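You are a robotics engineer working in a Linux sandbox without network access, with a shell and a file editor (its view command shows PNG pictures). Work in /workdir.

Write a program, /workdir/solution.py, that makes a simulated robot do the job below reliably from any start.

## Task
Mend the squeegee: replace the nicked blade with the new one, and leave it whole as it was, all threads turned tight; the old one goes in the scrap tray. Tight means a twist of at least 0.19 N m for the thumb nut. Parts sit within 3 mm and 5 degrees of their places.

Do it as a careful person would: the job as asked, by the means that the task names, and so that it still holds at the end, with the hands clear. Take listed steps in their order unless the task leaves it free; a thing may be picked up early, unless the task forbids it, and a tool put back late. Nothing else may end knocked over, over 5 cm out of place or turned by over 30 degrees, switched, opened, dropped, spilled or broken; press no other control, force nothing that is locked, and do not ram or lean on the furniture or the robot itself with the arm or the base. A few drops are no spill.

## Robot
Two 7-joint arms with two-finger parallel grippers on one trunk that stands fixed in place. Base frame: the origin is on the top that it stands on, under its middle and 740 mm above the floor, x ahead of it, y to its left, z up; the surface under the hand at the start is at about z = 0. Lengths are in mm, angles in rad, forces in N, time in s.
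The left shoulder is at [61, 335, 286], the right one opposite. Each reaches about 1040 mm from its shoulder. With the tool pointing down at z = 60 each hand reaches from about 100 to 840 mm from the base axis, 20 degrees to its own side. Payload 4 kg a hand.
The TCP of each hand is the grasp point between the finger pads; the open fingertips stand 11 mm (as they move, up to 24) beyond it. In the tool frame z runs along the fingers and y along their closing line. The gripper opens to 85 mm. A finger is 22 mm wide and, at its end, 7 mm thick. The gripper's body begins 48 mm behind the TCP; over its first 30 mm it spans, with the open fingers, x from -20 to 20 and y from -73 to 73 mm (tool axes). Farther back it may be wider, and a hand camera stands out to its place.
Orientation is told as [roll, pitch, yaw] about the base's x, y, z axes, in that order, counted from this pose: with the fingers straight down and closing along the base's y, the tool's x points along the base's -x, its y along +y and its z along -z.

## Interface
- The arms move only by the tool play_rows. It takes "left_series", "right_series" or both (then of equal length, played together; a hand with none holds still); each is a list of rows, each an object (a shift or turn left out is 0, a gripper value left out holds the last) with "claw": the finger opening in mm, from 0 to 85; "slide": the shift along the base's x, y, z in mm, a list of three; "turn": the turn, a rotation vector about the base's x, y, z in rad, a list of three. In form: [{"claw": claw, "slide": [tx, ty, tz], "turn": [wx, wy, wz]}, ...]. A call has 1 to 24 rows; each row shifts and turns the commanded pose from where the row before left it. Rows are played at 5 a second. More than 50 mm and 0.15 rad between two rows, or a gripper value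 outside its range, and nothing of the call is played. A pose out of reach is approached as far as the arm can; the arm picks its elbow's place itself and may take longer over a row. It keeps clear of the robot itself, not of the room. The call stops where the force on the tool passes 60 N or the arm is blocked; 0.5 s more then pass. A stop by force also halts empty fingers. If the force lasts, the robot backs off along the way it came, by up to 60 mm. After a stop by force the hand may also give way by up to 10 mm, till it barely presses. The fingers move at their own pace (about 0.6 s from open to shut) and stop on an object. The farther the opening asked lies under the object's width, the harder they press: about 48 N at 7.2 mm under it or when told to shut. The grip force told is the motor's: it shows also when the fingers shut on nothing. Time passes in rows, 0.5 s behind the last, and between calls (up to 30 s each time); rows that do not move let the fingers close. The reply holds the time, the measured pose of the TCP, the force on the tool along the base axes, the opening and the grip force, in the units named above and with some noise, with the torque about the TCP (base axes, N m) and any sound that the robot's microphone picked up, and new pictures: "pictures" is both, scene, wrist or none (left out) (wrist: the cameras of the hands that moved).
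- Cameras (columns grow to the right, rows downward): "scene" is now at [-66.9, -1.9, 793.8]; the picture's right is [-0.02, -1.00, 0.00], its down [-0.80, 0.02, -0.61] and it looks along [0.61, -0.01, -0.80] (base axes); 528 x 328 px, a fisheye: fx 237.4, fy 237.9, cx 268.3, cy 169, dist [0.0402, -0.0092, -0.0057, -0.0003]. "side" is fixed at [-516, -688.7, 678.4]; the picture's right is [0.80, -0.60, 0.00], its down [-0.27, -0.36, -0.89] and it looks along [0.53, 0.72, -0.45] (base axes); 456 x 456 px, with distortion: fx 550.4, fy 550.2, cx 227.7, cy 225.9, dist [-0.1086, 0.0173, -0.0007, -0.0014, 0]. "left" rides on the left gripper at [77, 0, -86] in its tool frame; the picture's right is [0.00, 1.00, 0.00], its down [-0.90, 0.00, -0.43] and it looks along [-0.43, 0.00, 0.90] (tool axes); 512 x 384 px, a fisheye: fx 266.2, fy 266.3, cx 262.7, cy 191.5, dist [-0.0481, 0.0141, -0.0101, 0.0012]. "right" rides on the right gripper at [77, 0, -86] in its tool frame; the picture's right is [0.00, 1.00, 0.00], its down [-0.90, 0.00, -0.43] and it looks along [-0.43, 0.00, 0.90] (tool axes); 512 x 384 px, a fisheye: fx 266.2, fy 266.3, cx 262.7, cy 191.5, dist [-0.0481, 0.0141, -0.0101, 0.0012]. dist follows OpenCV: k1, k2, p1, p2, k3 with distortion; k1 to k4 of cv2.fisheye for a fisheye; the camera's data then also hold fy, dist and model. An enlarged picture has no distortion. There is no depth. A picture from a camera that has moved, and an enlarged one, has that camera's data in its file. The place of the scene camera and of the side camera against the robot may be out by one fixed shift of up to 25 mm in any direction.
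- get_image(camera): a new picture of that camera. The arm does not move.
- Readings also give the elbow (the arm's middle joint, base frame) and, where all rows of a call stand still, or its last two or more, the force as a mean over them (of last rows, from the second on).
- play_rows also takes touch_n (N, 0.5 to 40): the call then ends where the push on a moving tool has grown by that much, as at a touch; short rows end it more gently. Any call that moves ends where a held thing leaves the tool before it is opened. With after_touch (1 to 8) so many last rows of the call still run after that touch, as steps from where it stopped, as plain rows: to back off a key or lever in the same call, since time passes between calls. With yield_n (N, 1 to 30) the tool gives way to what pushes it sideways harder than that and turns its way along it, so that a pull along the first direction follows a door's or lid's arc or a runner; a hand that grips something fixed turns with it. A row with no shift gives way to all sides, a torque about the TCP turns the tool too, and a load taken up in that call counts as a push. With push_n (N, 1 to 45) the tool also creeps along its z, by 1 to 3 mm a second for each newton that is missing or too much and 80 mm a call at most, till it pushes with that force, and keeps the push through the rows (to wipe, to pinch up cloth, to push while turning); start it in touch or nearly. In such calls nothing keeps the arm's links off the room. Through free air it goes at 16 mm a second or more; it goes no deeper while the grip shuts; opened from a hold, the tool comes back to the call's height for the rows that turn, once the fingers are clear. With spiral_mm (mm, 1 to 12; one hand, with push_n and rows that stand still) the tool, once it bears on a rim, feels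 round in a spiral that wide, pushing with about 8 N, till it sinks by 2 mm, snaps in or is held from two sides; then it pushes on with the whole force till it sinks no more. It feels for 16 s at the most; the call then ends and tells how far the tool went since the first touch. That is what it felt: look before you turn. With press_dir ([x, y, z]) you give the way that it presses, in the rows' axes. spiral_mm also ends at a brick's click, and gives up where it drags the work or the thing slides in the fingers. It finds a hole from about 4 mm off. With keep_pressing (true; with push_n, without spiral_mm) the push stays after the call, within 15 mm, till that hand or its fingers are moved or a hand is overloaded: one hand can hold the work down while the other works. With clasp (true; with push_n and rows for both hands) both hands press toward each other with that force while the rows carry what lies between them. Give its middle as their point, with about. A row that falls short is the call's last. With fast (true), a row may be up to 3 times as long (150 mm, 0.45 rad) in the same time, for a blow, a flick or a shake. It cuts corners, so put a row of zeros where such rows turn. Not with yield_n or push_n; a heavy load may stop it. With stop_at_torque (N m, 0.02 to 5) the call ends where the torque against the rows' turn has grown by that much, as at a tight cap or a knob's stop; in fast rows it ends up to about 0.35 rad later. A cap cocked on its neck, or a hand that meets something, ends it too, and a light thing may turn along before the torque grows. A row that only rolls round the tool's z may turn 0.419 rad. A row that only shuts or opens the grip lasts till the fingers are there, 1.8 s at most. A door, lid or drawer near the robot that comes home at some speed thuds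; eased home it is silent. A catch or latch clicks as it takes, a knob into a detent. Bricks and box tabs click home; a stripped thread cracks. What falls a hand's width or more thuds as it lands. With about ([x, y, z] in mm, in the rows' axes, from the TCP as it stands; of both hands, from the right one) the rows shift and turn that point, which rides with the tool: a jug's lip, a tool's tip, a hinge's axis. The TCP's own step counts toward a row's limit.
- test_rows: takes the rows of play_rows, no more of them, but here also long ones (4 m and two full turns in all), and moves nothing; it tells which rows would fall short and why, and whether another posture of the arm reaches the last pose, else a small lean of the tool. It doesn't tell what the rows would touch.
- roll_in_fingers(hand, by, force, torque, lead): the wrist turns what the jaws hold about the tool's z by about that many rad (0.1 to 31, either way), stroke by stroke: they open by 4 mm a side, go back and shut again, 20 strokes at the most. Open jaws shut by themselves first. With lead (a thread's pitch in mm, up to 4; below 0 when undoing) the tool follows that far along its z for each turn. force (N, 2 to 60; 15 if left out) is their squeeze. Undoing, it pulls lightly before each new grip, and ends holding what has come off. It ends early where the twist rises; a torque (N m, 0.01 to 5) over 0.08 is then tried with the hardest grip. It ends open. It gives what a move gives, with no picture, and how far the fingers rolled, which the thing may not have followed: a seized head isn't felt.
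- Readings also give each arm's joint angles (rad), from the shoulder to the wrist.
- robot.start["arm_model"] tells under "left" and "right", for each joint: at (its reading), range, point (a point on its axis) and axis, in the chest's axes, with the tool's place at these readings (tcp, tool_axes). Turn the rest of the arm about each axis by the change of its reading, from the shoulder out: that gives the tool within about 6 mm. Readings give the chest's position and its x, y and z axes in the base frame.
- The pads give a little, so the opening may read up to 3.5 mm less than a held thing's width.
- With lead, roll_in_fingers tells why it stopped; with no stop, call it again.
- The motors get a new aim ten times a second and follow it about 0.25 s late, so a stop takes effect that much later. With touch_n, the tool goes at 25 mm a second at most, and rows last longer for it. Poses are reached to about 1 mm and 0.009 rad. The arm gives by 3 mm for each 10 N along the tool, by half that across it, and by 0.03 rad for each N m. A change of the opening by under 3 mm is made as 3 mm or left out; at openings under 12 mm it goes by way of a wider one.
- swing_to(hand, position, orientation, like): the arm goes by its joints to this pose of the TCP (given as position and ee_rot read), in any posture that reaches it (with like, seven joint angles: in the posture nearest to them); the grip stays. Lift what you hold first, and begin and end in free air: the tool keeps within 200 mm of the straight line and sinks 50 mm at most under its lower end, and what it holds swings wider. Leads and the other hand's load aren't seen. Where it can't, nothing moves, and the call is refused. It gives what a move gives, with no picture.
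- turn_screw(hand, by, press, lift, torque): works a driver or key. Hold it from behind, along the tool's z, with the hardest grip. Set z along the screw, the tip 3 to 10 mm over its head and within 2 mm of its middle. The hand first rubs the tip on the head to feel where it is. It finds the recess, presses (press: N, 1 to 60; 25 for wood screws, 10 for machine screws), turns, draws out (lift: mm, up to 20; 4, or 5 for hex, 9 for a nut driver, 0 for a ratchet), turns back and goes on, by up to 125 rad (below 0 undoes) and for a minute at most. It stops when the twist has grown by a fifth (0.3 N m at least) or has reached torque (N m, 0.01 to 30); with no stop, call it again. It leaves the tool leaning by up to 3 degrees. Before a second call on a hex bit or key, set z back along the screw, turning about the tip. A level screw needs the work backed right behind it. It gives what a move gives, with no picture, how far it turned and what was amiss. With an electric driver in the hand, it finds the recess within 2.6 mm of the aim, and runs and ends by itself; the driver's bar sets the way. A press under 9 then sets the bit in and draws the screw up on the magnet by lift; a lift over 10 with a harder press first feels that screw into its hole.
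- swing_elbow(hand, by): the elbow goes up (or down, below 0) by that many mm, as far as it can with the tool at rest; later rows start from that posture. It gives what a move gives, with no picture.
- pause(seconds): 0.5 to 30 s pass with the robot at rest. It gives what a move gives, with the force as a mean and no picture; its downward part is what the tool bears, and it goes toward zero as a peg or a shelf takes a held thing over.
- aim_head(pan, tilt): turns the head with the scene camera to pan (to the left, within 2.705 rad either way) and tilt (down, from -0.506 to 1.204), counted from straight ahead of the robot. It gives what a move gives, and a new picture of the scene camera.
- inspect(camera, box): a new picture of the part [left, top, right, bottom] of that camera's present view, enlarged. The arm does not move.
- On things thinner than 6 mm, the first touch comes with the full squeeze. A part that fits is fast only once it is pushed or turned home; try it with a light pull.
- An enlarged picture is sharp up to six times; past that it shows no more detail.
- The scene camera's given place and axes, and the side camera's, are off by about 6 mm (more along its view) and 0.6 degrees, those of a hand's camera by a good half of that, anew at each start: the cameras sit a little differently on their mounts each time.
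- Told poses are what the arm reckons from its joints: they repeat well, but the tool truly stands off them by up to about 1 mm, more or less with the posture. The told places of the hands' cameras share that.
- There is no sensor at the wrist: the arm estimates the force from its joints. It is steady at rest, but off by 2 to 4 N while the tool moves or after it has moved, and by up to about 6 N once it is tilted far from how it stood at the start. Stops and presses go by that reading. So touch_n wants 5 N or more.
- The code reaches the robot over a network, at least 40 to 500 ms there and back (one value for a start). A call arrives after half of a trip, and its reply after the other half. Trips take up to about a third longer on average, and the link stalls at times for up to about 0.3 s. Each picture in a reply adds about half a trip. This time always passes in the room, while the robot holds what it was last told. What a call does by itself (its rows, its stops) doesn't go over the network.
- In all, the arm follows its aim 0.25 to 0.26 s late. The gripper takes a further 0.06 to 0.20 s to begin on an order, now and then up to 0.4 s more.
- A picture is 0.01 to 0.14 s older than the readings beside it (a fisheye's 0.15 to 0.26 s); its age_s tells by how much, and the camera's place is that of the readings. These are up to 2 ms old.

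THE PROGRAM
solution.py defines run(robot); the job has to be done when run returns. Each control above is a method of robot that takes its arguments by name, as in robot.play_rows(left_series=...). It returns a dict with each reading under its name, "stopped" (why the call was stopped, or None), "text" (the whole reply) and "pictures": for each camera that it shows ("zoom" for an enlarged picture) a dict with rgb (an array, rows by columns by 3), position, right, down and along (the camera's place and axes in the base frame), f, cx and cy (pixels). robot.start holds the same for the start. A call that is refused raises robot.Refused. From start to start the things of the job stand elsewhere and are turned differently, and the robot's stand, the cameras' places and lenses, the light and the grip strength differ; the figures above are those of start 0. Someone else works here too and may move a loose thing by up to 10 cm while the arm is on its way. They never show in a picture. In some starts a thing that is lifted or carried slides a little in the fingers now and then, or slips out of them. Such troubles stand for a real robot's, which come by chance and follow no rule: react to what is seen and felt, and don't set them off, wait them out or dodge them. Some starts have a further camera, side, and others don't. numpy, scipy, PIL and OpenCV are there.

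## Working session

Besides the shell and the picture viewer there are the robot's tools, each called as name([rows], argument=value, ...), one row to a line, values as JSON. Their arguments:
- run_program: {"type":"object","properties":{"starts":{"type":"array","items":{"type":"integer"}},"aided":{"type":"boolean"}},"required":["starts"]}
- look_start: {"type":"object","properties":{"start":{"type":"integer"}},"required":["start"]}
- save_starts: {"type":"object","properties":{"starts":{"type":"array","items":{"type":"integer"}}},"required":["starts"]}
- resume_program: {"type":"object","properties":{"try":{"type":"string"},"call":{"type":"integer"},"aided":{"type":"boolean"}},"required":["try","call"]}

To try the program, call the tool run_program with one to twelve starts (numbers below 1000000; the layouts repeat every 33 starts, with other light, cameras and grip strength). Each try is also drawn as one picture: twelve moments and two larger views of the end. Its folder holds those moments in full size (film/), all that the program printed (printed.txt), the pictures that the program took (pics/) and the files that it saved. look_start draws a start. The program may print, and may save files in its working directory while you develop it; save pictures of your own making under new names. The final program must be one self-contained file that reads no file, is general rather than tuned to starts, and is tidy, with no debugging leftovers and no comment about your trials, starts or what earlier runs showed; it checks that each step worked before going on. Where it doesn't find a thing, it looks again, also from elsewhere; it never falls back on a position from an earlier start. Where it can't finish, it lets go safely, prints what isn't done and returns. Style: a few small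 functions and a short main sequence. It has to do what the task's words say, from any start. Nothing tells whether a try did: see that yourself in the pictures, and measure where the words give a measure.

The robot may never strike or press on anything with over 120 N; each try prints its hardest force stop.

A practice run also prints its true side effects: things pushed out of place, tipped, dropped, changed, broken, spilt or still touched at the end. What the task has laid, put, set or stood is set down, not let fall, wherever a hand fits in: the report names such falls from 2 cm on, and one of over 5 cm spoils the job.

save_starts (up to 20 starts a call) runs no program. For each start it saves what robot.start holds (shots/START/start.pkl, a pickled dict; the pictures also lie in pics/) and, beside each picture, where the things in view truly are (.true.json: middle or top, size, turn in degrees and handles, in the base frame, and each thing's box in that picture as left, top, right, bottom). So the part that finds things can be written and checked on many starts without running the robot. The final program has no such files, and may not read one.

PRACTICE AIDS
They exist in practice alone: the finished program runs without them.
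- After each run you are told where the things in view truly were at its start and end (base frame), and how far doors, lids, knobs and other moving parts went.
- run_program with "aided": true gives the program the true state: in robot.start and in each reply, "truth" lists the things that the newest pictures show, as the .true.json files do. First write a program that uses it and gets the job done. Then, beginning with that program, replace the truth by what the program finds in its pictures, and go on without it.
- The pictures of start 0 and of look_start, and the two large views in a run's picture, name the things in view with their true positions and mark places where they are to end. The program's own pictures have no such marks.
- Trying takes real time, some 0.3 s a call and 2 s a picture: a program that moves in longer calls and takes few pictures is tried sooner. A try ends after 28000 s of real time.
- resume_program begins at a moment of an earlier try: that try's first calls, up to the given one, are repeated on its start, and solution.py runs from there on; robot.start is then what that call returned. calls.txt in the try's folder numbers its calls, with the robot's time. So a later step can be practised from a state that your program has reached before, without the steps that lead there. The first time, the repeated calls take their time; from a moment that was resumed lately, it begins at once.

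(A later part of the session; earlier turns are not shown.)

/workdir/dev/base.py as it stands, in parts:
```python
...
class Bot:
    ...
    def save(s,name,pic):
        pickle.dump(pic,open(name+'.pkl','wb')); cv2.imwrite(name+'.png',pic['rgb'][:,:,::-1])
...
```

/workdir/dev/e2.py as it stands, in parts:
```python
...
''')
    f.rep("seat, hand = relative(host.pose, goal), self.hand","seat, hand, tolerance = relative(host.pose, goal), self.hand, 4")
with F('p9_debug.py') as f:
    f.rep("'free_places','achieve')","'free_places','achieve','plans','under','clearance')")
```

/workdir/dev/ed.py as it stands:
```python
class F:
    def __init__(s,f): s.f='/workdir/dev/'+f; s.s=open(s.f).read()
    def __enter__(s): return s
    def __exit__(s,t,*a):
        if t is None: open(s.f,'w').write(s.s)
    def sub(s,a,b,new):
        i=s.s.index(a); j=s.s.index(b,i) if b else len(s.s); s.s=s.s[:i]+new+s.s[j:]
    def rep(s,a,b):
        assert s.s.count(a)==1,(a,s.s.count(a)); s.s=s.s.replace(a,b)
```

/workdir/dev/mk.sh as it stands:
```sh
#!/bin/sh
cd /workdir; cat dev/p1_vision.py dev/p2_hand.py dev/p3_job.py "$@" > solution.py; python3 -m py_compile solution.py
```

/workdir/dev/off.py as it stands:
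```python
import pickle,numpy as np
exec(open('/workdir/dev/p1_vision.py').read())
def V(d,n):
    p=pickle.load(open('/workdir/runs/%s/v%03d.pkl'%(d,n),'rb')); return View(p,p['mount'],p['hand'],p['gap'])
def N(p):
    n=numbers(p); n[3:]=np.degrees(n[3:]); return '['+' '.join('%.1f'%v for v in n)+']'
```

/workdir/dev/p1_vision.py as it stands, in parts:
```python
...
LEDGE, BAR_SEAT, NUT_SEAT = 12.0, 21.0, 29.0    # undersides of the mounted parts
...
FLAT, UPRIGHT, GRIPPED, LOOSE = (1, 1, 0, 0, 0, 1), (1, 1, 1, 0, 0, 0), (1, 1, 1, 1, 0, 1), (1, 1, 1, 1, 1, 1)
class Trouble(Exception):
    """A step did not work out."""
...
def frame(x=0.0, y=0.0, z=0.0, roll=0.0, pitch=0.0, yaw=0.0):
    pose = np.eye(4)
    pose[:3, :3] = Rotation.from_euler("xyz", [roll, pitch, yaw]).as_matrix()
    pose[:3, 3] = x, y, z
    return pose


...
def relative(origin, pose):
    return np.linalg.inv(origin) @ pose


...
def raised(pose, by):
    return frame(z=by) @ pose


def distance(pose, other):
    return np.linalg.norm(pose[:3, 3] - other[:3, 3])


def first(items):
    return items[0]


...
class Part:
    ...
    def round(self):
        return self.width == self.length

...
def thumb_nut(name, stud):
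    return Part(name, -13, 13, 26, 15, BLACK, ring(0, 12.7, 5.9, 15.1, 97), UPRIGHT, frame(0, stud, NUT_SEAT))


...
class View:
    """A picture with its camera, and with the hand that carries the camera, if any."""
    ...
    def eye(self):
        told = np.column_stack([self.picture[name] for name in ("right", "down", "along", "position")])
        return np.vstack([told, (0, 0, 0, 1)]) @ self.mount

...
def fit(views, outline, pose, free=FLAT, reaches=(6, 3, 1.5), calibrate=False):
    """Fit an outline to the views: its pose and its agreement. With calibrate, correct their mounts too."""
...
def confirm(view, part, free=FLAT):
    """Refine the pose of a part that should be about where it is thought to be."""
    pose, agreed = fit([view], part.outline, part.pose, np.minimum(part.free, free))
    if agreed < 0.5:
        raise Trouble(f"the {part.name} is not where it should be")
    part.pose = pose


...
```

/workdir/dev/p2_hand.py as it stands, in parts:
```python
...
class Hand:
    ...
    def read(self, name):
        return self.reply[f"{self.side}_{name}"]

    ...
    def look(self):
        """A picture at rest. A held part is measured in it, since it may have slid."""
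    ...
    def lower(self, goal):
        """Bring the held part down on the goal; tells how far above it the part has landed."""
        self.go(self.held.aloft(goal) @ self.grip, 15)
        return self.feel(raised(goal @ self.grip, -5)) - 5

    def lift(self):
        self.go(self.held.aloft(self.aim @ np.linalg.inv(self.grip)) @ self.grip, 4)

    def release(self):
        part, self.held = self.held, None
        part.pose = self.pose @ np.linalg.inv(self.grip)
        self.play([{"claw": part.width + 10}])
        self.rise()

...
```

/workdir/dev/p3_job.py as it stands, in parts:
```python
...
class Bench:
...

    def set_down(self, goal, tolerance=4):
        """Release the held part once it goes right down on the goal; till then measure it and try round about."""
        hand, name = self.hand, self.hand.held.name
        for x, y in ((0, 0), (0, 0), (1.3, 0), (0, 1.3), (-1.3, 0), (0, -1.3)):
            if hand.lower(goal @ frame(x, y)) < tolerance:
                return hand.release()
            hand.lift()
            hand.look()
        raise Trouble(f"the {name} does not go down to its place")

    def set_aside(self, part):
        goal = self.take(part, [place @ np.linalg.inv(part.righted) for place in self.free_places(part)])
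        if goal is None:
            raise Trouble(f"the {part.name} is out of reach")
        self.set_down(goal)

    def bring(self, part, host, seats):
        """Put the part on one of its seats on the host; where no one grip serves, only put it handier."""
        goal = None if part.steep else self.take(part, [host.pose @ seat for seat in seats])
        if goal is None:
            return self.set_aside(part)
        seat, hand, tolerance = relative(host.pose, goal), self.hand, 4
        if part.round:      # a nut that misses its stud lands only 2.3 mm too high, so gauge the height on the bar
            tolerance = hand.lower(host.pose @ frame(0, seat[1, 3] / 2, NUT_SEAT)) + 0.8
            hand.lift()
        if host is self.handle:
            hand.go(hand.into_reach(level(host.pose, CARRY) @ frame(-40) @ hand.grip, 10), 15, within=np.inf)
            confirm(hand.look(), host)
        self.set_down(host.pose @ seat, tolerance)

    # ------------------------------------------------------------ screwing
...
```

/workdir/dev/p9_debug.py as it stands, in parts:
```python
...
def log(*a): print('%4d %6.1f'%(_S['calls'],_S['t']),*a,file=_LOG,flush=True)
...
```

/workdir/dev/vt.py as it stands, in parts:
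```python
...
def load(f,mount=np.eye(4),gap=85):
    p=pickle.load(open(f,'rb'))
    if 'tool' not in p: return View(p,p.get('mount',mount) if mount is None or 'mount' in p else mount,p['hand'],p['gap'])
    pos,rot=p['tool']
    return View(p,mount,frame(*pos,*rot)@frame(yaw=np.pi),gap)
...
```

```bash
cd /workdir/runs; cat ../dev/p9_debug.py; cat ../dev/lg; grep -n "v11[5-9]\|v12[0-9]" 037_start240/printed.txt | cut -c1-200 | head -40
python3 - <<'E'
exec(open('/workdir/dev/off.py').read())
from PIL import Image
ims=[V('037_start240',n).picture['rgb'] for n in (119,120,121,122)]
im=np.vstack([np.hstack(ims[:2]),np.hstack(ims[2:])])
Image.fromarray(im).save('/tmp/a.png')
E
```

```text
# ================= practice only =================
import pickle, traceback, time as _time
np.set_printoptions(precision=1, suppress=True, linewidth=220)
_LOG=open('log.txt','w'); _S={'n':0,'t':0,'truth':{},'calls':0}
def _N(p):
    n=numbers(p); n[3:]=np.degrees(n[3:]); return '['+' '.join('%.1f'%v for v in n)+']'
def _fmt(a):
    if isinstance(a,Part): return a.name
    if isinstance(a,Hand): return a.side
    if isinstance(a,View): return getattr(a,'tag','view')
    if isinstance(a,np.ndarray): return _N(a) if a.shape==(4,4) else ('' if a.size>6 else str(a))
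    if isinstance(a,(list,tuple)): return '('+','.join(_fmt(x) for x in a)+')' if len(a)<=4 else ''
    if isinstance(a,(float,np.floating)): return '%.2f'%a
    return getattr(a,'__name__',str(a))
def log(*a): print('%4d %6.1f'%(_S['calls'],_S['t']),*a,file=_LOG,flush=True)
def _trace(owner,name,before=False):
    f=getattr(owner,name) if owner else globals()[name]
    def g(*a,**k):
        args=' '.join(_fmt(x) for x in a if not isinstance(x,Bench))
        if before: log('>>',name,args)
        t=_time.process_time()
        try: r=f(*a,**k)
        except Trouble as e:
            if not getattr(e,'seen',0): log('!!! TROUBLE',name,e); e.seen=1
            raise
        t=_time.process_time()-t
        if not before: log('  ',name,args,'->',_fmt(r),'(%.1fs)'%t if t>1.5 else '')
        return r
    g.__name__=name; g.__doc__=f.__doc__
    setattr(owner,name,g) if owner else globals().__setitem__(name,g)
_trace(None,'spot')
_fit=fit
def fit(views,*a,**k):
    r=_fit(views,*a,**k)
    if len(views)==1: log('   fit',views[0].tag,_N(a[1]),'->',_fmt(r))
    return r
for _n in('feel','reaches','lower'): _trace(Hand,_n)
for _n in('grasp','release','park'): _trace(Hand,_n,True)
for _n,_f in list(vars(Bench).items()):
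    if callable(_f) and _n[0]!='_' and _n not in('use','effort','hand_for','lookouts','sightings','look_for','grips','free_places','achieve','plans','under','clearance','hindrances','doubt'): _trace(Bench,_n,_n not in('find','take','measure','twist_tight','swing_room'))
_measure=Bench.measure
def _m(self,part,guess):
    n=_S['n']; before=part.pose; r=_measure(self,part,guess)
    pickle.dump(dict(part=part.name,load=[p.name for p in part.load],guess=guess,before=before,views=range(n+1,_S['n']+1),result=r,truth=_S.get('now'),
        screens=[(p.name,p.pose) for p in self.parts if p is not part and p not in part.load]),open('m%03d.pkl'%(n+1),'wb'))
    return r
Bench.measure=_m
INJECT=0
_play=Hand.play; _grasp=Hand.grasp
def _g(self,part,grip):
    _grasp(self,part,grip); rng=_S.setdefault('rng',np.random.default_rng(int(abs(self.robot.start['pictures']['scene']['rgb'].sum()))))
    _S['drop']=rng.uniform(5,200 if part.round else 330) if rng.random()<INJECT else 1e9
def _p(self,rows,**o):
    if self.held and not o:
        for i,r in enumerate(rows):
            _S['drop']=_S.get('drop',1e9)-np.linalg.norm(r.get('slide',0))
            if _S['drop']<0:
                _S['drop']=1e9; log('!!! INJECT',self.held.name)
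                rows=[*rows[:i],{**r,'claw':self.held.width+9},*rows[i+1:i+3],{}]
                if len(rows)>24: _play(self,rows[:-8]); rows=rows[-8:]
                break
    return _play(self,rows,**o)
Hand.play=_p; Hand.grasp=_g
_vi=View.__init__
def _view(s,*a,**k):
    _vi(s,*a,**k); _S['n']+=1; s.tag='v%03d'%_S['n']
    p=dict(s.picture); p.update(hand=s.hand,gap=s.gap,mount=s.mount); pickle.dump(p,open(s.tag+'.pkl','wb'))
View.__init__=_view
class _Robot:
    def __init__(s,r): s.r=r; s.start=r.start; s.Refused=r.Refused; s.note(r.start)
    def note(s,rep):
        _S['t']=rep.get('time',_S['t']); ch=[]; _S['now']=rep.get('truth')
        for t in rep.get('truth') or []:
            if 'centre' in t and abs(t['centre'][1])<900 and t['name'] in('squeegee handle','clamp bar','thumb nut','nicked blade','new blade','blade rest','scrap tray','leaflet'):
                d='%s %d,%d,%d y%d t%d'%(t['name'],*t['centre'],t['yaw']+90,t['tilt']); h=_S['truth'].setdefault(t['name'],[])
                if d not in h[-(6 if 'nut' in d else 1):]: h.append(d); ch.append(d)
        if ch: log('      TRUE','; '.join(ch))
    def __getattr__(s,name):
        f=getattr(s.r,name)
        def g(**k):
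            rep=f(**k); _S['calls']+=1; _S['t']=rep.get('time',_S['t'])
            if name=='play_rows':
                h=_S['h']='left' if 'left_series' in k else 'right'; o={a:b for a,b in k.items() if 'series' not in a}
                log('        .',h[0],len(k[h+'_series']),o or '',rep[h+'_position'],rep[h+'_ee_rot'],'F',rep[h+'_force'],'Tz',rep[h+'_wrist_torque'][2],'gap',rep[h+'_finger_gap'],rep[h+'_grasp_force'],'j',np.array(rep[h+'_joint angles'])[[0,1,2,6]],rep['stopped'] or '')
            if name=='swing_to': log('   swing',rep[k['hand']+'_position'],rep[k['hand']+'_joint angles'])
            if name=='pause' and 'h' in _S and rep[_S['h']+'_finger_gap']<28: log('        pause F',rep[_S['h']+'_force'],'T',rep[_S['h']+'_wrist_torque'])
            x={a:b for a,b in rep.items() if a not in s.start and a!='truth' and 'mean' not in a and not any(w in a for w in('every row','joints allow','taken','stopped in'))}
            if x: log('      EXTRA',name,str(x)[:330])
            s.note(rep); return rep
        return g
_run=run
def run(robot):
    try: (globals().get('experiment') or _run)(_Robot(robot))
    except Exception: traceback.print_exc(file=_LOG); _LOG.flush(); raise
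#!/bin/sh
# lg run from to [grep pattern] [width]
awk -v a=$2 -v b=$3 '$1>=a && $1<=b' /workdir/runs/$1/log.txt | grep -E "${4:-.}" | grep -v reaches | sed -E 's/^ *([0-9]+) +[0-9.]+/\1/; s/\{.touch_n.: 7\}/touch/; s/\{.push_n[^}]*\}/push/; s/,\[[^]]*\]\) *(\(.*s\))?$/)/; s/ j \[[^]]*\]//; s/ +/ /g; s/squeegee //; s/thumb //g; s/\.0\b//g; s/, /,/g' | cut -c1-${5:-170}
```

View /tmp/a.png

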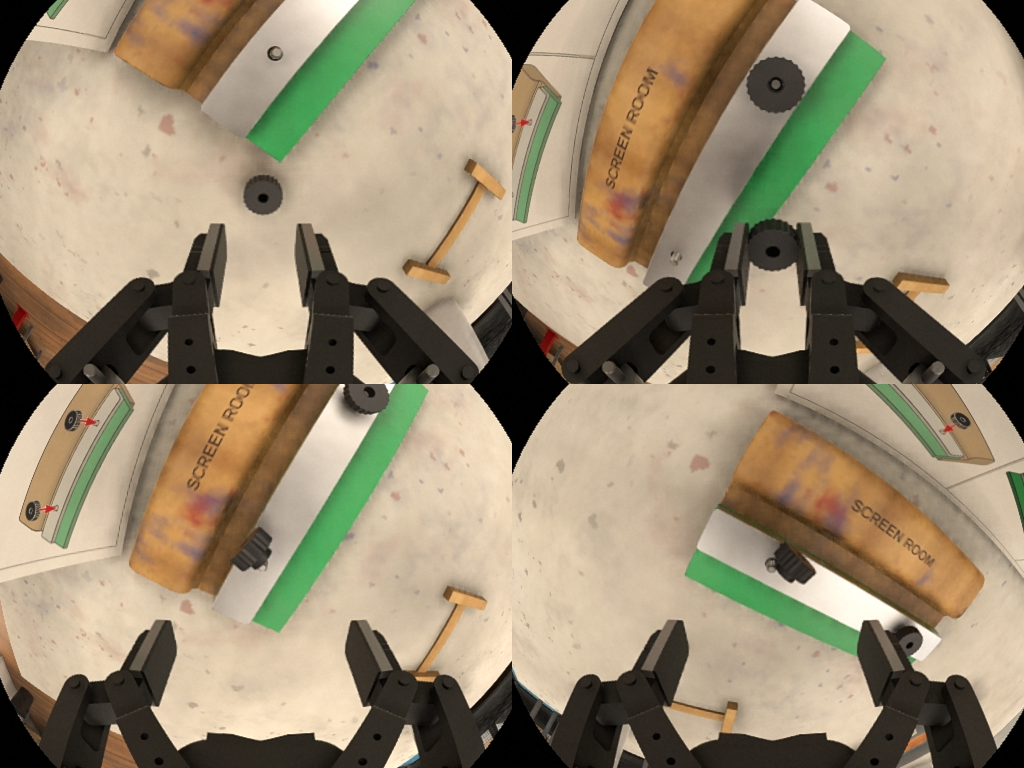

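```bash
cd /workdir/runs; grep -n "v11[3-9]\|v12[0-2]" 037_start240/log.txt | cut -c1-60 | head; a=$(grep "v119" 037_start240/log.txt | head -1 | awk '{print $1}'); ../dev/lg 037_start240 $((a-22)) $((a+32)) . 190; ls ../dev
```

```text
690: 650 1492.8    spot (v113,v114) second nut (268.71,257.6
712: 674 1531.4    fit v119 [361.0 284.1 0.8 0.0 0.0 0.0] ->
727: 684 1550.2    fit v120 [359.0 147.5 45.9 -0.2 0.0 -4.5]
728: 684 1550.2    fit v120 [398.5 143.9 0.0 0.0 0.0 -4.6] -
654 . r 12 [366.6,270.9,97.6] [0,-0.002,-1.22] F [0.4,0.1,-0.1] Tz -0.27 gap 85.3 0.1 
656 measure second nut [361.2 285.2 0 0 0 0] -> (1.01,[361 284.1 0.8 0 0 0])
656 find second nut -> False 
656 >> locate handle
657 . r 13 [383.6,141.2,144.9] [-0.002,0,-2.983] F [0.7,-0.8,-0.4] Tz -0.08 gap 85.3 0 
660 . r 12 [401.6,129.7,145.2] [0.004,0.002,-1.381] F [1.1,1.1,0] Tz -0.11 gap 85.3 0 
662 measure handle [398.6 143.6 0 0 0 -4.6] -> (0.96,[398.5 143.9 0 0 0 -4.6])
662 >> bring second nut handle ([0 62 35 0 0 0])
662 >> park right
663 . r 10 [400.7,129.1,340.1] [0.003,0.002,-1.382] F [1.2,-0.7,-0.4] Tz -0.03 gap 85.3 0.1 
664 . r 10 [401.2,-165.7,339.8] [-0.005,0.003,-2.684] F [0.3,-0.5,-0.1] Tz -0.09 gap 85.3 0 
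665 . r 4 [441.1,-341.4,339.8] [-0.004,-0.003,3.126] F [0.1,-0.7,0] Tz -0.14 gap 85.3 0.1 
666 . r 4 [396.8,-513.1,339.9] [0.005,0,2.651] F [0,-1.1,-0.5] Tz -0.14 gap 85.3 0 
667 . r 6 [339.7,-740,339.7] [-0.001,-0.005,2.145] F [-0.4,-0.4,1.6] Tz -0.08 gap 85.3 0.1 
668 >> grasp left second nut [0 0 25.1 0 0 -58.2]
669 . l 4 [355.5,576.1,340.1] [0.002,0,-2.457] F [0.2,-0.9,1.3] Tz 0.11 gap 85.3 0 
670 . l 3 [411.1,482.6,340.6] [-0.003,0,-2.747] F [-0.6,-0.8,0.2] Tz 0.14 gap 85.3 0 
671 . l 3 [438.4,378.9,340.5] [-0.005,0,-3.028] F [0.3,-1.1,0.9] Tz -0.03 gap 85.3 0 
672 . l 9 [360.2,284.7,79.9] [0,0,2.124] F [1.3,-1.7,0.3] Tz -0.03 gap 35.6 0.1 
674 fit v119 [361 284.1 0.8 0 0 0] -> ([360.3 283.6 0.8 0 0 0],1.00)
675 . l 3 [360.4,283.8,46.2] [0,0.002,2.128] F [0.4,-1.8,0.1] Tz 0.2 gap 35.6 0.1 
676 . l 10 touch [360.6,283.9,26.5] [0,0.002,2.128] F [0.6,-1.5,0.4] Tz 0.1 gap 35.6 0 
676 feel left [360.3 283.6 25.9 0 0 -58.2] -> 0.57 
677 . l 2 [360.6,283.8,26.6] [0,0.002,2.128] F [0.5,-1.5,0.8] Tz 0.1 gap 24.8 46 
677 >> lift_off second nut
678 . l 12 [360.6,284,71.7] [0,0.002,2.129] F [-0.1,-0.9,0.1] Tz -0.03 gap 24.8 46.2 
678 take second nut ([403.5 205.7 35 0 0 -4.6]) -> [403.5 205.7 35 0 0 -4.6] 
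679 . l 8 [401.6,174.9,71.6] [0.002,0.004,2.049] F [0.5,-1.8,-0.3] Tz 0.04 gap 24.8 46.1 
680 . l 10 touch [401.8,174.7,55.3] [0.002,0.004,2.049] F [0.5,-2.3,-0.2] Tz 0.22 gap 24.8 45.8 stopped in row 10 (left hand): the force on the tool changed by as much as was asked; the comm
680 feel left [401.3 175 49.7 0 -0.1 -62.7] -> 5.64 
680 lower left [401 174.8 29 0 0 -4.6] -> 0.64 
681 . l 5 [401.6,175.3,71.6] [0.002,0.004,2.049] F [1.1,-0.9,0.5] Tz -0.15 gap 24.8 45.5 
682 . l 4 [359.2,147.9,71.8] [0.002,0.004,2.049] F [0.8,-0.4,-0.3] Tz 0.02 gap 24.8 45.7 
683 pause F [0.7,-0.4,0.1] T [0.18,0.25,0]
684 fit v120 [359 147.5 45.9 -0.2 0 -4.5] -> ([359.2 148.1 45.9 -0.2 0 -4.5],0.93)
684 fit v120 [398.5 143.9 0 0 0 -4.6] -> ([397.6 142.6 0 0 0 -5.5],0.96)
684 >> set_down [403.5 204.3 35 0 0 -5.5] 1.44
685 . l 5 [403.9,204.6,71.6] [-0.002,-0.004,2.03] F [0.5,-1.4,0.4] Tz 0 gap 24.4 45.7 
686 . l 8 touch [403.8,204.1,60.6] [0.002,-0.002,2.032] F [0.5,-1.2,1.5] Tz 0.07 gap 24.4 45.5 stopped in row 8 (left hand): the force on the tool changed by as much as was asked; the comman
686 feel left [403.6 204 55.7 0 -0.1 -63.5] -> 4.94 
686 lower left [403.5 204.3 35 0 0 -5.5] -> -0.06 
686 >> release left
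687 . l 1 [403.8,204.1,60.6] [0.002,0,2.032] F [1.1,-1.9,1] Tz 0.04 gap 36.4 0.1 
688 . l 5 [403.7,204.5,76.9] [0,0,2.034] F [0.2,-0.4,-0.8] Tz -0.05 gap 36.4 0 
689 . l 2 [403.7,204.5,110.4] [0,0,2.034] F [-0.5,-0.8,-0.6] Tz -0.01 gap 36.4 0 
689 >> tighten second nut
689 >> mount second nut
689 >> locate second nut
690 . l 1 [397.9,217.9,96.2] [0.002,-0.002,1.979] F [1.1,-1.2,-0.7] Tz 0.03 gap 85.3 0 
693 . l 12 [390.2,197.8,95.9] [0.004,0.002,-2.7] F [0.5,-2.1,-0.3] Tz -0.01 gap 85.3 0 
695 measure second nut [403.7 204.5 34.9 0.1 0.2 -5.5] -> (0.30,[410.2 199.3 46.7 0.1 0.2 -5.5])
696 . l 6 [445.8,267.2,339.8] [0.003,0,2.963] F [-0.9,0.4,-1.5] Tz -0.05 gap 85.3 0.1 
699 . l 4 [327.8,152.4,339.8] [-0.003,-0.002,2.543] F [1,-0.9,-0.1] Tz 0.03 gap 85.3 0 
701 spot (v123,v124) second nut (403.67,204.51) 153.00 -> ((0.12,[496.2 222 13 0 0 0]),(0.10,[496.2 222 0 0 0 0]),(0.02,[548.7 282 28 0 0 0])) 
701 >> overview 
701 >> park left
702 . l 4 [432.1,255.4,339.5] [-0.005,-0.002,2.932] F [0.9,-0.5,-0.2] Tz -0.02 gap 85.3 0 
703 . l 4 [434,404.7,339.9] [0.002,0,-2.953] F [-0.4,-1.9,0.7] Tz -0.16 gap 85.3 0 
704 . l 4 [379.5,542.3,339.8] [0.005,0,-2.564] F [0.8,-1.2,0.9] Tz 0.13 gap 85.3 0 
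705 . l 5 [340.2,739.4,339.9] [-0.002,-0.002,-2.144] F [-0.5,-1.8,-0.7] Tz -0.14 gap 85.3 0.1 
706 spot (v125) second nut (280.00,0.00) 720 4.00 -> ((0.14,[356 -176 13 0 0 0]),(0.13,[608 -720 0 0 0 0]),(0.13,[608 -720 28 0 0 0])) 
bak
barlog.py
base.py
cm.png
cm.py
drift.py
e1.py
e10.py
e11.py
e12.py
e13.py
e14.py
e15.py
e16.py
e17.py
e18.py
e19.py
e2.py
e3.py
e4.py
e5.py
e6.py
e7.py
e8.py
e9.py
ed.py
flip.py
gaps.py
lg
mk.sh
mont.py
moved.py
mv
odd.py
off.py
p1_vision.py
p2_hand.py
p3_job.py
p3_old.py
p9_debug.py
pr.py
rel.py
seat
sumry.py
t.png
t1.py
t2.png
tq.py
tw.py
vt.py
x1.py
x2.py
```

```bash
cd /workdir/runs; python3 - <<'E'
import glob,re,numpy as np
out=[]
for d in sorted(glob.glob('03[0-7]_start*')):
    try: L=open(d+'/log.txt').read().split('\n')
    except: continue
    tol=None
    for i,l in enumerate(L):
        m=re.search(r'>> set_down \[(.*)\] ([\d.\-]+)',l)
        if m and abs(float(m[1].split()[2])-35)<0.1: tol=float(m[2])
        m=re.search(r'lower \w+ \[(.*)\] -> ([\d.\-]+)',l)
        if m and tol is not None and abs(float(m[1].split()[2])-35)<0.1:
            g=np.array(m[1].split(),float)
            nxt=None
            if float(m[2])<tol:
                for k in L[i+1:i+40]:
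                    mm=re.search(r'measure \w+ nut \[.*?\] -> \(([\d.\-]+),\[(.*?)\]',k)
                    if mm: nxt=(float(mm[1]),np.array(mm[2].split(),float)[:3]-g[:3]); break
            out.append((d,float(m[2])-tol+0.8,nxt))
h=np.array([o[1] for o in out]); print(len(h),np.percentile(h,[0,2,10,50,90,95,100]))
for d,x,n in out:
    if n is None or n[0]<0.75 or np.hypot(*n[1][:2])>1.6 or x<-1.5 or x>0.4: print(d,round(x,2),n)
o=np.array([n[1] for d,x,n in out if n and n[0]>0.75]); print(np.percentile(np.hypot(o[:,0],o[:,1]),[10,50,90,99]),np.percentile(o[:,2],[0,10,50,90,100]))
E
```

```text
110 [-2.9   -0.864 -0.5   -0.2    1.53   1.955  2.4  ]
030_start96 2.0 None
030_start96 2.0 None
030_start96 1.9 None
030_start96 2.2 None
034_start198 2.2 None
034_start200 1.4 None
034_start203 1.9 None
034_start203 1.8 None
034_start203 1.9 None
034_start203 1.9 None
034_start206 -0.4 (1.01, array([-5.7,  1.1,  0.8]))
034_start206 -0.2 (1.0, array([-5.3,  0.3,  0.2]))
034_start206 -0.5 (1.01, array([1.6, 0.4, 0.3]))
034_start207 -2.9 (0.02, array([ -1.1,   6.3, -21.7]))
035_start218 -2.5 (1.0, array([-0.2, -0.3,  0. ]))
036_start222 1.1 None
037_start239 2.2 None
037_start240 -0.7 (0.3, array([ 6.7, -5. , 11.7]))
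037_start255 2.4 None
037_start255 1.5 None
[0.2236068  0.58309519 1.11803399 5.34325182] [-0.8 -0.3  0.2  0.7  1. ]
```

```bash
cd /workdir/runs; ls 037_start240 | grep -v pkl; ls 037_start240/film | head -20; tail -30 037_start240/printed.txt | cut -c1-200; ls -d 0*_start* | sed 's/_.*//' | uniq -c | tail -12
```

```text
calls.txt
film
film.png
log.txt
pics
printed.txt
solution.py
00_0s.png
01_82s.png
02_140s.png
03_287s.png
04_636s.png
05_976s.png
06_1205s.png
07_1580s.png
08_2096s.png
09_2577s.png
10_2753s.png
11_2948s.png
Setback: the second nut has not come off.
Setback: the nicked blade is not in the fingers.
The first nut resists with 0.27 N m.
Setback: the second nut is not in the fingers.
Setback: the second nut is nowhere to be seen.
Setback: the second nut is nowhere to be seen.
Setback: the second nut is nowhere to be seen.
Setback: the second nut is nowhere to be seen.
Setback: the second nut is nowhere to be seen.
Setback: the second nut is nowhere to be seen.
Setback: the second nut is nowhere to be seen.
Setback: the second nut is nowhere to be seen.
Not done: tighten second nut
      6 026
      5 027
      8 028
      8 029
      2 030
      4 031
      4 032
      4 033
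     11 034
     11 035
     11 036
     12 037
```

```bash
cd /workdir/runs; python3 - <<'E'
import glob,re,numpy as np
for d in sorted(glob.glob('03[4-7]_start*')):
    L=open(d+'/log.txt').read().split('\n')
    held=None; last=None
    for i,l in enumerate(L):
        m=re.search(r'>> lift_off (.*)',l)
        if m: held=m[1].strip(); last=None
        if '>> release' in l or 'TROUBLE play' in l: held=None
        m=re.search(r'gap ([\d.]+) ([\d.]+)',l)
        if m and held and 'nut' in held:
            g=float(m[1])
            if last and abs(g-last)>0.15: print(d,l.split()[0],held,last,g)
            last=g
E
for a in $(grep -n "set_down.* 35.0 " 034_start206/log.txt | awk '{print $2}' | head -2); do ../dev/lg 034_start206 $((a-6)) $((a+18)) . 150; echo; done
```

```text
034_start199 502 second nut 25.6 25.2
034_start200 521 second nut 25.3 24.8
034_start201 503 second nut 25.2 24.7
034_start202 369 first nut 25.2 24.9
034_start206 397 first nut 25.3 24.8
034_start207 192 second nut 25.2 24.4
034_start207 399 first nut 25.2 24.8
034_start207 510 second nut 24.8 24.4
035_start212 499 first nut 25.6 25.2
035_start218 670 second nut 25.7 25.2
035_start218 674 second nut 25.2 24.8
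036_start221 139 first nut 25.3 25.0
036_start222 514 second nut 25.2 24.8
036_start227 146 first nut 25.2 24.7
036_start227 540 second nut 25.7 25.2
036_start228 193 second nut 25.2 24.8
036_start229 200 second nut 25.7 25.1
037_start240 685 second nut 24.8 24.4
037_start244 493 second nut 25.5 25.3
037_start251 386 first nut 25.6 25.3
365 . r 12 [311.1,-9.5,72.1] [-0.002,0,-1.745] F [-0.9,-1.7,-3.6] Tz -0.05 gap 24.8 40.9 
365 take first nut ([130.7 -57.8 35 0 0 -10.7]) -> [130.7 -57.8 35 0 0 -10.7] 
366 . r 12 [136.4,-28.2,71] [0,0,-1.754] F [0.6,-0.3,-0.8] Tz -0.05 gap 24.8 41.2 
367 . r 10 touch [136.2,-27.4,55.5] [-0.002,0,-1.763] F [1.6,-1.6,-0.3] Tz 0.14 gap 24.8 40.1 stopped in row 10 (right hand): the force on the tool ch
367 feel right [136.4 -27.1 49 0.1 0 79.2] -> 6.45 
367 lower right [136.4 -27.3 29 0 0 -10.7] -> 1.45 
368 . r 4 [136.6,-27.9,70.8] [-0.002,0,-1.763] F [0.4,-2.3,-3] Tz 0 gap 24.8 40.7 
369 . r 4 [102.6,10.3,70.6] [0,0,-1.761] F [1.1,-2.8,-0.4] Tz 0.01 gap 24.8 40.7 
370 pause F [1.1,-2.7,-0.5] T [0.5,0.04,0]
371 fit v075 [102.7 9.8 45.8 0 0 -10.9] -> ([102.9 10.1 45.8 0 0 -10.9],0.79)
371 fit v075 [142.2 3.1 0 0 0 -10.7] -> ([142.5 2.9 0 0 0 -10.7],0.91)
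371 >> set_down [131 -58 35 0 0 -10.7] 2.25
372 . r 5 [130.6,-58.3,71] [-0.002,0,-1.763] F [-0.5,0.8,-1.8] Tz -0.13 gap 24.8 41 
373 . r 8 touch [130.6,-58.1,61.1] [-0.002,0,-1.763] F [-0.1,-1.7,-0.2] Tz 0.04 gap 24.8 40.3 stopped in row 7 (right hand): the force on the tool cha
373 feel right [130.7 -58 55 0.1 0 79.2] -> 6.05 
373 lower right [131 -58 35 0 0 -10.7] -> 1.05 
373 >> release right
374 . r 1 [130.4,-58.2,61] [-0.003,0,-1.758] F [-1.1,-0.8,-1.6] Tz -0.04 gap 36 0.2 
375 . r 3 [131.1,-58.6,110] [-0.003,0.002,-1.758] F [-1.5,0.2,-1.5] Tz -0.1 gap 36 0 
375 >> tighten first nut
375 >> mount first nut
375 >> locate first nut
376 . r 7 [118.2,-66.1,96.6] [0,0,-2.622] F [-1,-3.1,0.3] Tz -0.03 gap 84.8 0.1 
379 . r 12 [138.6,-70.5,96.7] [0.002,-0.002,-1.014] F [0.2,-2.8,-3.3] Tz 0.06 gap 84.8 0.1 
381 measure first nut [130.8 -58.1 36.1 0 0 -10.9] -> (1.01,[125.3 -56.9 35.8 0 0 -10.9])
381 find first nut -> False 
381 >> locate handle
382 . r 12 [129,-4.8,144.8] [-0.002,0.002,-2.608] F [0,-1.4,-0.4] Tz -0.04 gap 84.8 0.1 
385 . r 12 [150.2,-9.9,144.6] [0,-0.002,-1.004] F [0.9,-2.3,-1.8] Tz -0.05 gap 84.8 0 
387 measure handle [142.5 2.9 0 0 0 -10.7] -> (0.99,[137.5 3.2 0 0 0 -12])
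387 >> bring first nut handle ([0 -62 35 0 0 0])
388 >> grasp right first nut [0 0 25.1 0 0 90]
389 . r 6 [124.9,-57.1,116.2] [0,0.002,-1.768] F [-0.5,0.6,-1.8] Tz 0 gap 36.5 0.1 

395 . r 3 [125.5,-56.3,71.7] [0.001,0,-1.762] F [0.4,0.3,0] Tz -0.01 gap 25.3 41 
395 take first nut ([124.7 -57.5 35 0 0 -12]) -> [124.7 -57.5 35 0 0 -12] 
396 . r 3 [131,-27.5,71.1] [0.003,-0.002,-1.778] F [-1,-1.8,-3.2] Tz 0.1 gap 25.3 40.7 
397 . r 10 touch [131.5,-27,55.7] [0.003,0,-1.78] F [1.6,-2.6,0.9] Tz 0.08 gap 24.8 40.4 stopped in row 9 (right hand): the force on the tool changed 
397 feel right [131.5 -26.9 49.8 -0.1 0 77.9] -> 5.89 
397 lower right [131.1 -27.2 29 0 0 -12] -> 0.89 
398 . r 5 [131.3,-27.5,71.7] [0.002,0,-1.778] F [-0.1,-1.3,0.2] Tz -0.04 gap 24.8 40.2 
399 . r 4 [98.1,11.5,71.7] [0.003,0,-1.778] F [0.8,-1.3,-1.3] Tz 0.2 gap 24.8 40.7 
400 pause F [1,-1.4,-1.1] T [0.34,-0.05,0.17]
401 fit v081 [98.1 11.4 45.8 -0 -0.1 -11.7] -> ([98.5 11.1 45.8 -0 -0.1 -11.7],0.86)
401 fit v081 [137.5 3.2 0 0 0 -12] -> ([137.3 1.5 0 0 0 -11.9],0.85)
401 >> set_down [124.6 -59.2 35 0 0 -11.9] 1.69
402 . r 5 [124.6,-59,72.2] [0.002,0.002,-1.78] F [-1.5,-1.8,-1.8] Tz -0.05 gap 24.8 40.1 
403 . r 8 touch [124.8,-59.4,61.5] [0,0,-1.78] F [-1.1,-1.5,0.7] Tz 0.07 gap 24.8 41 stopped in row 8 (right hand): the force on the tool changed by a
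403 feel right [124.5 -58.6 55.8 -0.1 0 78] -> 5.69 
403 lower right [124.6 -59.2 35 0 0 -11.9] -> 0.69 
403 >> release right
404 . r 1 [124.6,-59.5,61.5] [0,0,-1.78] F [-1.4,-0.5,-0.5] Tz 0.09 gap 36 0 
405 . r 3 [125,-59.5,110] [0,0,-1.78] F [-1,-1.7,-1.3] Tz -0.09 gap 36 0 
405 >> tighten first nut
405 >> mount first nut
405 >> locate first nut
406 . r 6 [112.4,-67.2,96.8] [0,0.002,-2.602] F [-0.4,-0.7,-0.9] Tz 0.09 gap 84.8 0.1 
409 . r 12 [132.6,-72,96.9] [0.002,0,-1.002] F [-2.7,-2.7,-2] Tz 0.02 gap 84.8 0 
411 measure first nut [124.9 -60 35.7 0 0.1 -11.8] -> (1.00,[119.3 -58.9 35.2 0 0.1 -11.8])
411 find first nut -> False 
411 >> locate handle
412 . r 12 [123.6,-6,144.9] [-0.004,-0.003,-2.592] F [-2.8,-1.1,-3] Tz 0.04 gap 84.8 0.1 
415 . r 12 [145.5,-10.4,145.1] [0.004,-0.004,-0.995] F [-0.4,-2.1,-2.6] Tz 0 gap 84.8 0 
417 measure handle [137.3 1.5 0 0 0 -11.9] -> (0.97,[132.9 1.5 0 0 0 -13.2])
417 >> bring first nut handle ([0 -62 35 0 0 0])
418 >> grasp right first nut [0 0 25.1 0 0 90]
419 . r 6 [119.3,-58.9,115.1] [0.002,-0.002,-1.78] F [-1.2,-2.4,-0.9] Tz -0.04 gap 36 0 
```

```bash
cd /workdir; cat > solution.py <<'E'
from PIL import Image
def show(robot,tag):
    r=robot.get_image(camera="left")
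    Image.fromarray(r["pictures"]["left"]["rgb"]).save(f"my_{tag}.png")
    for t in r.get("truth") or []:
        if 'nut' in t['name'] or 'handle' in t['name'] or 'bar' in t['name']: print(tag,t['name'],t.get('centre'),t.get('yaw'),t.get('tilt'))
def run(robot):
    print(robot.start['left_position'],robot.start['left_finger_gap'])
    show(robot,'a')
    robot.play_rows(left_series=[{"claw":36}])
    show(robot,'b')
    robot.play_rows(left_series=[{"slide":[0,0,3.2]}]*5)
    show(robot,'c')
    robot.play_rows(left_series=[{"slide":[0,0,17]}]*2)
    show(robot,'d')
E
```

```text
(no output)
```

resume_program(try="037_start240", call=686, aided=true)

```text
start 240: the program ran to its end; ended at 1560 s after 7 calls; force stops 0; side effects: none; picture: runs/038_start240/film.png
truly, at the start (base frame, mm): squeegee handle middle [412.0, 136.0, 18.0], turned -97.0 degrees; new blade middle [180.0, 217.0, 17.0], turned -79.0 degrees; clamp bar middle [379.0, 140.0, 25.0], turned -97.0 degrees; thumb nut middle [387.0, 202.0, 36.0], turned -97.0 degrees; thumb nut middle [372.0, 79.0, 36.0], turned -97.0 degrees; nicked blade middle [366.0, 142.0, 16.0], turned -97.0 degrees; scrap top [201.0, -131.0, 4.0], turned 156.0 degrees; leaflet middle [605.0, 43.0, 133.0], turned -89.0 degrees; scrap tray middle [201.0, -131.0, 15.0], turned 156.0 degrees; blade rest middle [180.0, 217.0, 6.0], turned -79.0 degrees
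truly, at the end (base frame, mm): squeegee handle middle [431.0, 141.0, 18.0], turned -94.0 degrees; new blade middle [385.0, 144.0, 16.0], turned -95.0 degrees; clamp bar middle [398.0, 143.0, 25.0], turned -95.0 degrees; thumb nut middle [411.0, 200.0, 40.0], turned 135.0 degrees; thumb nut middle [393.0, 81.0, 36.0], turned 133.0 degrees; nicked blade middle [202.0, -131.0, 9.0], turned -24.0 degrees; scrap top [201.0, -131.0, 4.0], turned 156.0 degrees; blade rest middle [180.0, 217.0, 6.0], turned -79.0 degrees; leaflet middle [605.0, 43.0, 133.0], turned -89.0 degrees; cloud piece middle [344.0, -883.0, 12.0], turned -78.0 degrees; headland piece middle [232.0, -875.0, 12.0], turned -73.0 degrees; scrap tray middle [201.0, -131.0, 15.0], turned 156.0 degrees; relief ink tin middle [620.0, -712.0, 35.0], turned -84.0 degrees; sky piece middle [330.0, -1004.0, 12.0], turned -99.0 degrees; hull piece middle [220.0, -1012.0, 12.0], turned -104.0 degrees; relief ink tin middle [640.0, -832.0, 28.0], turned -67.0 degrees
[403.8, 204.1, 60.5] 24.4
a squeegee handle [431.0, 141.0, 18.0] -94.0 0
a clamp bar [398.0, 143.0, 25.0] -95.0 0
a thumb nut [405.0, 205.0, 45.0] 131.0 1
a thumb nut [393.0, 81.0, 36.0] 133.0 0
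b squeegee handle [431.0, 141.0, 18.0] -94.0 0
b clamp bar [398.0, 143.0, 25.0] -95.0 0
b thumb nut [411.0, 200.0, 40.0] 135.0 48
b thumb nut [393.0, 81.0, 36.0] 133.0 0
c squeegee handle [431.0, 141.0, 18.0] -94.0 0
c clamp bar [398.0, 143.0, 25.0] -95.0 0
c thumb nut [411.0, 200.0, 40.0] 135.0 48
c thumb nut [393.0, 81.0, 36.0] 133.0 0
d squeegee handle [431.0, 141.0, 18.0] -94.0 0
d clamp bar [398.0, 143.0, 25.0] -95.0 0
d thumb nut [411.0, 200.0, 40.0] 135.0 48
d thumb nut [393.0, 81.0, 36.0] 133.0 0
```

```bash
cd /workdir/runs; ls 038_start240/pics | head; python3 - <<'E'
exec(open('/workdir/dev/off.py').read())
import json,glob
from PIL import Image
v0=V('037_start240',120)
f=sorted(glob.glob('038_start240/pics/*left.json'))
f=[x for x in f if 'true' not in x]
print(f)
j=json.load(open(f[0])); print({k:v for k,v in j.items()})
p=dict(v0.picture); 
for k in('position','right','down','along'): p[k]=j[k]
p['rgb']=np.array(Image.open('038_start240/my_a.png'))
v=View(p,v0.mount,None,24.4); v.hand=v.eye@np.linalg.inv(v0.eye)@v0.hand
print(N(v.hand))
nut=thumb_nut('n',62)
for free in (FLAT,UPRIGHT):
    p0,a=fit([v0],nut.outline,frame(359,147.5,45.9),np.minimum(free,UPRIGHT)); print('before',N(relative(v0.hand,p0)),a)
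    g=v.hand@relative(v0.hand,p0)
    p1,a=fit([v],nut.outline,g,np.minimum(free,UPRIGHT)); print('after',N(relative(v.hand,p1)),a,N(p1))
Image.fromarray(np.hstack([v0.picture['rgb'][150:330,170:350],p['rgb'][150:330,170:350]])).resize((1080,540),3).save('/tmp/a.png')
E
```

```text
747_left.json
747_left.png
749_left.json
749_left.png
751_left.json
751_left.png
753_left.json
753_left.png
['038_start240/pics/747_left.json', '038_start240/pics/749_left.json', '038_start240/pics/751_left.json', '038_start240/pics/753_left.json']
{'position': [438.3, 134.0, 147.9], 'right': [-0.8956, -0.445, -0.0002], 'down': [-0.4014, 0.8076, 0.4321], 'along': [-0.192, 0.3871, -0.9018], 'f': 266.2, 'cx': 262.7, 'cy': 191.5, 'fy': 266.3, 'dist': [-0.0481, 0.0141, -0.0101, 0.0012], 'model': 'fisheye', 'age_s': 0.201}
[404.0 203.9 60.5 -0.1 -0.0 -63.5]
before [-0.4 0.0 -25.7 0.3 0.0 62.6] 0.8969072164948454
after [-2.8 0.7 -25.7 0.3 0.0 62.6] 0.5567010309278351 [403.4 206.7 34.8 0.2 0.0 -0.9]
before [-0.2 0.1 -25.3 0.3 0.0 62.6] 0.8762886597938144
after [13.9 0.1 -7.6 0.3 0.0 62.6] 0.6966292134831461 [410.2 191.5 52.9 0.2 0.0 -0.9]
```

View /tmp/a.png

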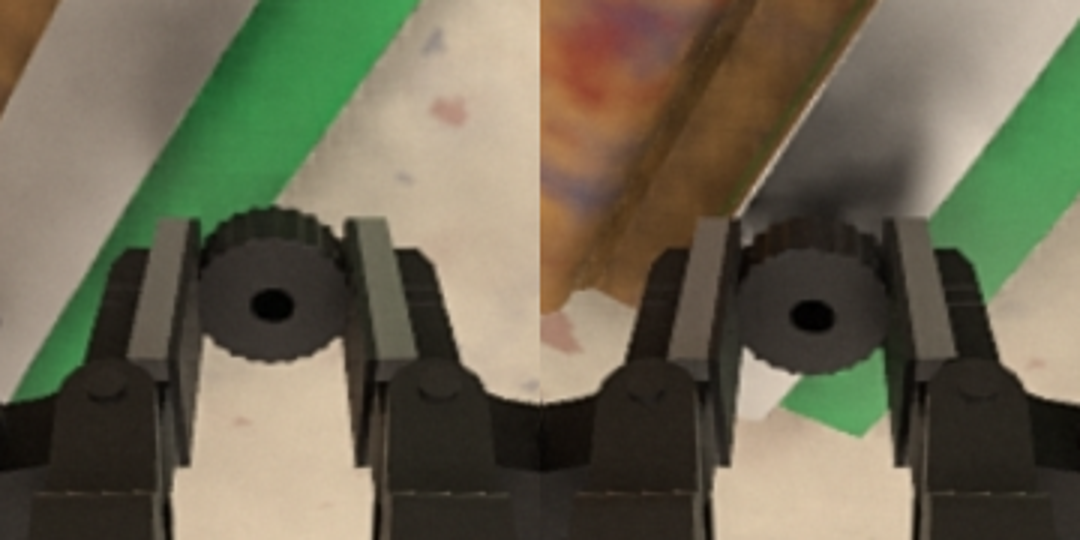

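```bash
cd /workdir/runs; python3 - <<'E'
import glob,re,numpy as np
land=[];first=[];again=[]
for d in sorted(glob.glob('03[0-7]_start*')+glob.glob('02[6-9]_start*')):
    try: L=open(d+'/log.txt').read().split('\n')
    except: continue
    ins=False; held=None;k=0
    for i,l in enumerate(L):
        m=re.search(r'>> set_down \[(.*)\]',l)
        if m: ins=abs(float(m[1].split()[2])-35)>0.1
        m=re.search(r'>> lift_off (.*)',l)
        if m: held=m[1].strip();k=0
        if '>> recover' in l or '>> release' in l: ins=False; held=None
        m=re.search(r'lower \w+ \[(.*)\] -> ([\d.\-]+)',l)
        if m and ins: land.append((float(m[2]),d,held))
        m=re.search(r'fit v\d+ \[(.*?)\] -> \(\[(.*?)\],([\d.]+)',l)
        if m and held and 'nut' in held:
            a,b=np.array(m[1].split(),float),np.array(m[2].split(),float)
            if a[2]>30:
                (again if k else first).append((round(np.linalg.norm((a-b)[:3]),2),float(m[3]),d,l.split()[0])); k+=1
land.sort(); print(len(land),land[:8]); print([x for x in land if 2.5<x[0]<6])
first.sort(); print(len(first),np.percentile([f[0] for f in first],[50,90,95]),first[-16:]); print(sorted(f[1] for f in first)[:10])
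again.sort(); print([a[:2] for a in again])
E
```

```text
427 [(-4.19, '028_start110', 'first nut'), (-4.04, '028_start108', 'second nut'), (-3.13, '033_start96', 'clamp bar'), (-2.51, '033_start96', 'clamp bar'), (-1.91, '033_start96', 'clamp bar'), (-1.89, '033_start96', 'clamp bar'), (-1.74, '035_start209', 'clamp bar'), (-1.26, '035_start213', 'clamp bar')]
[(2.53, '035_start217', 'clamp bar'), (2.77, '028_start80', 'clamp bar'), (3.39, '026_start80', 'clamp bar'), (3.84, '028_start80', 'first nut'), (3.97, '026_start66', 'new blade'), (4.23, '036_start221', 'nicked blade'), (4.43, '037_start239', 'nicked blade'), (4.56, '034_start200', 'clamp bar')]
259 [0.57  1.048 1.251] [(np.float64(1.25), 0.86, '037_start262', '695'), (np.float64(1.25), 0.87, '036_start222', '203'), (np.float64(1.25), 0.91, '028_start96', '199'), (np.float64(1.26), 0.9, '037_start240', '165'), (np.float64(1.3), 0.82, '037_start245', '190'), (np.float64(1.3), 0.88, '035_start213', '141'), (np.float64(1.39), 0.84, '026_start80', '288'), (np.float64(1.41), 0.9, '035_start210', '497'), (np.float64(1.55), 0.83, '037_start251', '202'), (np.float64(1.58), 0.93, '030_start110', '211'), (np.float64(1.7), 0.95, '035_start217', '493'), (np.float64(1.79), 0.85, '035_start217', '131'), (np.float64(2.18), 0.81, '036_start227', '386'), (np.float64(2.18), 0.92, '037_start235', '421'), (np.float64(2.47), 0.79, '028_start100', '426'), (np.float64(3.4), 0.63, '034_start207', '512')]
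[0.63, 0.69, 0.7, 0.72, 0.73, 0.74, 0.74, 0.75, 0.75, 0.75]
[(np.float64(0.1), 0.75), (np.float64(0.1), 0.9), (np.float64(0.1), 0.92), (np.float64(0.14), 0.62), (np.float64(0.14), 0.75), (np.float64(0.14), 0.79), (np.float64(0.14), 0.8), (np.float64(0.14), 0.82), (np.float64(0.2), 0.85), (np.float64(0.22), 0.76), (np.float64(0.22), 0.86), (np.float64(0.3), 0.62), (np.float64(0.32), 0.76), (np.float64(0.36), 0.78), (np.float64(0.36), 0.82), (np.float64(0.36), 0.93), (np.float64(0.41), 0.92), (np.float64(0.42), 0.76), (np.float64(0.45), 0.85), (np.float64(0.5), 0.82), (np.float64(0.51), 0.65), (np.float64(0.57), 0.81)]
```

```bash
cd /workdir/dev; cp p3_job.py bak/p3_037.py; cp p2_hand.py bak/p2_037.py; cp p1_vision.py bak/p1_037.py; python3 - <<'E'
exec(open('ed.py').read())
with F('p3_job.py') as f:
    f.rep('''    def set_down(self, goal, tolerance=4):
        """Release the held part once it goes right down on the goal; till then measure it and try round about."""
        hand, name = self.hand, self.hand.held.name
        for x, y in ((0, 0), (0, 0), (1.3, 0), (0, 1.3), (-1.3, 0), (0, -1.3)):
            if hand.lower(goal @ frame(x, y)) < tolerance:
                return hand.release()
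            hand.lift()
            hand.look()
        raise Trouble(f"the {name} does not go down to its place")
''','''    def land(self, goal, tolerance=4):
        """Lower the held part on the goal. Till it lands at that height, measure it and try round about."""
        hand = self.hand
        for x, y in ((0, 0), (0, 0), (1.3, 0), (0, 1.3), (-1.3, 0), (0, -1.3)):
            if abs(hand.lower(goal @ frame(x, y))) < tolerance:
                return
            hand.lift()
            hand.look()
        raise Trouble(f"the {hand.held.name} does not go down to its place")

    def land_on_stud(self, nut, seat):
        """A nut that misses its stud lands only 2.3 mm too high, so its height is first gauged on the bar."""
        hand, gauged = self.hand, self.hand.grip
        offset = hand.lower(self.handle.pose @ frame(0, seat[1, 3] / 2, NUT_SEAT))
        hand.lift()
        self.land(raised(self.handle.pose @ seat, offset - 0.3), tolerance=1.1)
        hand.look()
        if distance(hand.grip, gauged) > 1.1:
            raise Trouble(f"the {nut.name} has slid in the fingers")
''')
    f.rep('''            raise Trouble(f"the {part.name} is out of reach")
        self.set_down(goal)
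''','''            raise Trouble(f"the {part.name} is out of reach")
        self.land(goal)
        self.hand.release()
''')
    f.rep('''        seat, hand, tolerance = relative(host.pose, goal), self.hand, 4
        if part.round:      # a nut that misses its stud lands only 2.3 mm too high, so gauge the height on the bar
            tolerance = hand.lower(host.pose @ frame(0, seat[1, 3] / 2, NUT_SEAT)) + 0.8
            hand.lift()
''','''        seat, hand = relative(host.pose, goal), self.hand
''')
    f.rep('''        self.set_down(host.pose @ seat, tolerance)
''','''        if part.round:
            self.land_on_stud(part, seat)
        else:
            self.land(host.pose @ seat)
        hand.release()
''')
with F('p1_vision.py') as f:
    f.rep('''    if agreed < 0.5:
        raise Trouble(f"the {part.name} is not where''','''    if agreed < (0.35 if part.round else 0.5):      # a black nut may merge with its shadow
        raise Trouble(f"the {part.name} is not where''')
E
grep -n "set_down" *.py seat | cut -c1-120; ./mk.sh dev/p9_debug.py
```

```text
e1.py:44:    f.sub("    def set_down(self, goals","    def set_aside",'''    def set_down(self, goal, tolerance=4):
e1.py:55:    f.rep("self.set_down([goal])","self.set_down(goal)")
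e1.py:57:        self.set_down([host.pose @ seat @ shift for shift in around], 1.5 if part.round else 4)
e1.py:58:""","""        self.set_down(host.pose @ seat, 1.7 if part.round else 4)
e2.py:96:        self.set_down(host.pose @ seat, tolerance)
p3_old.py:123:    def set_down(self, goals, tolerance=4):
p3_old.py:138:        self.set_down([goal])
p3_old.py:156:        self.set_down([host.pose @ seat @ shift for shift in around], 1.5 if part.round else 4)
```

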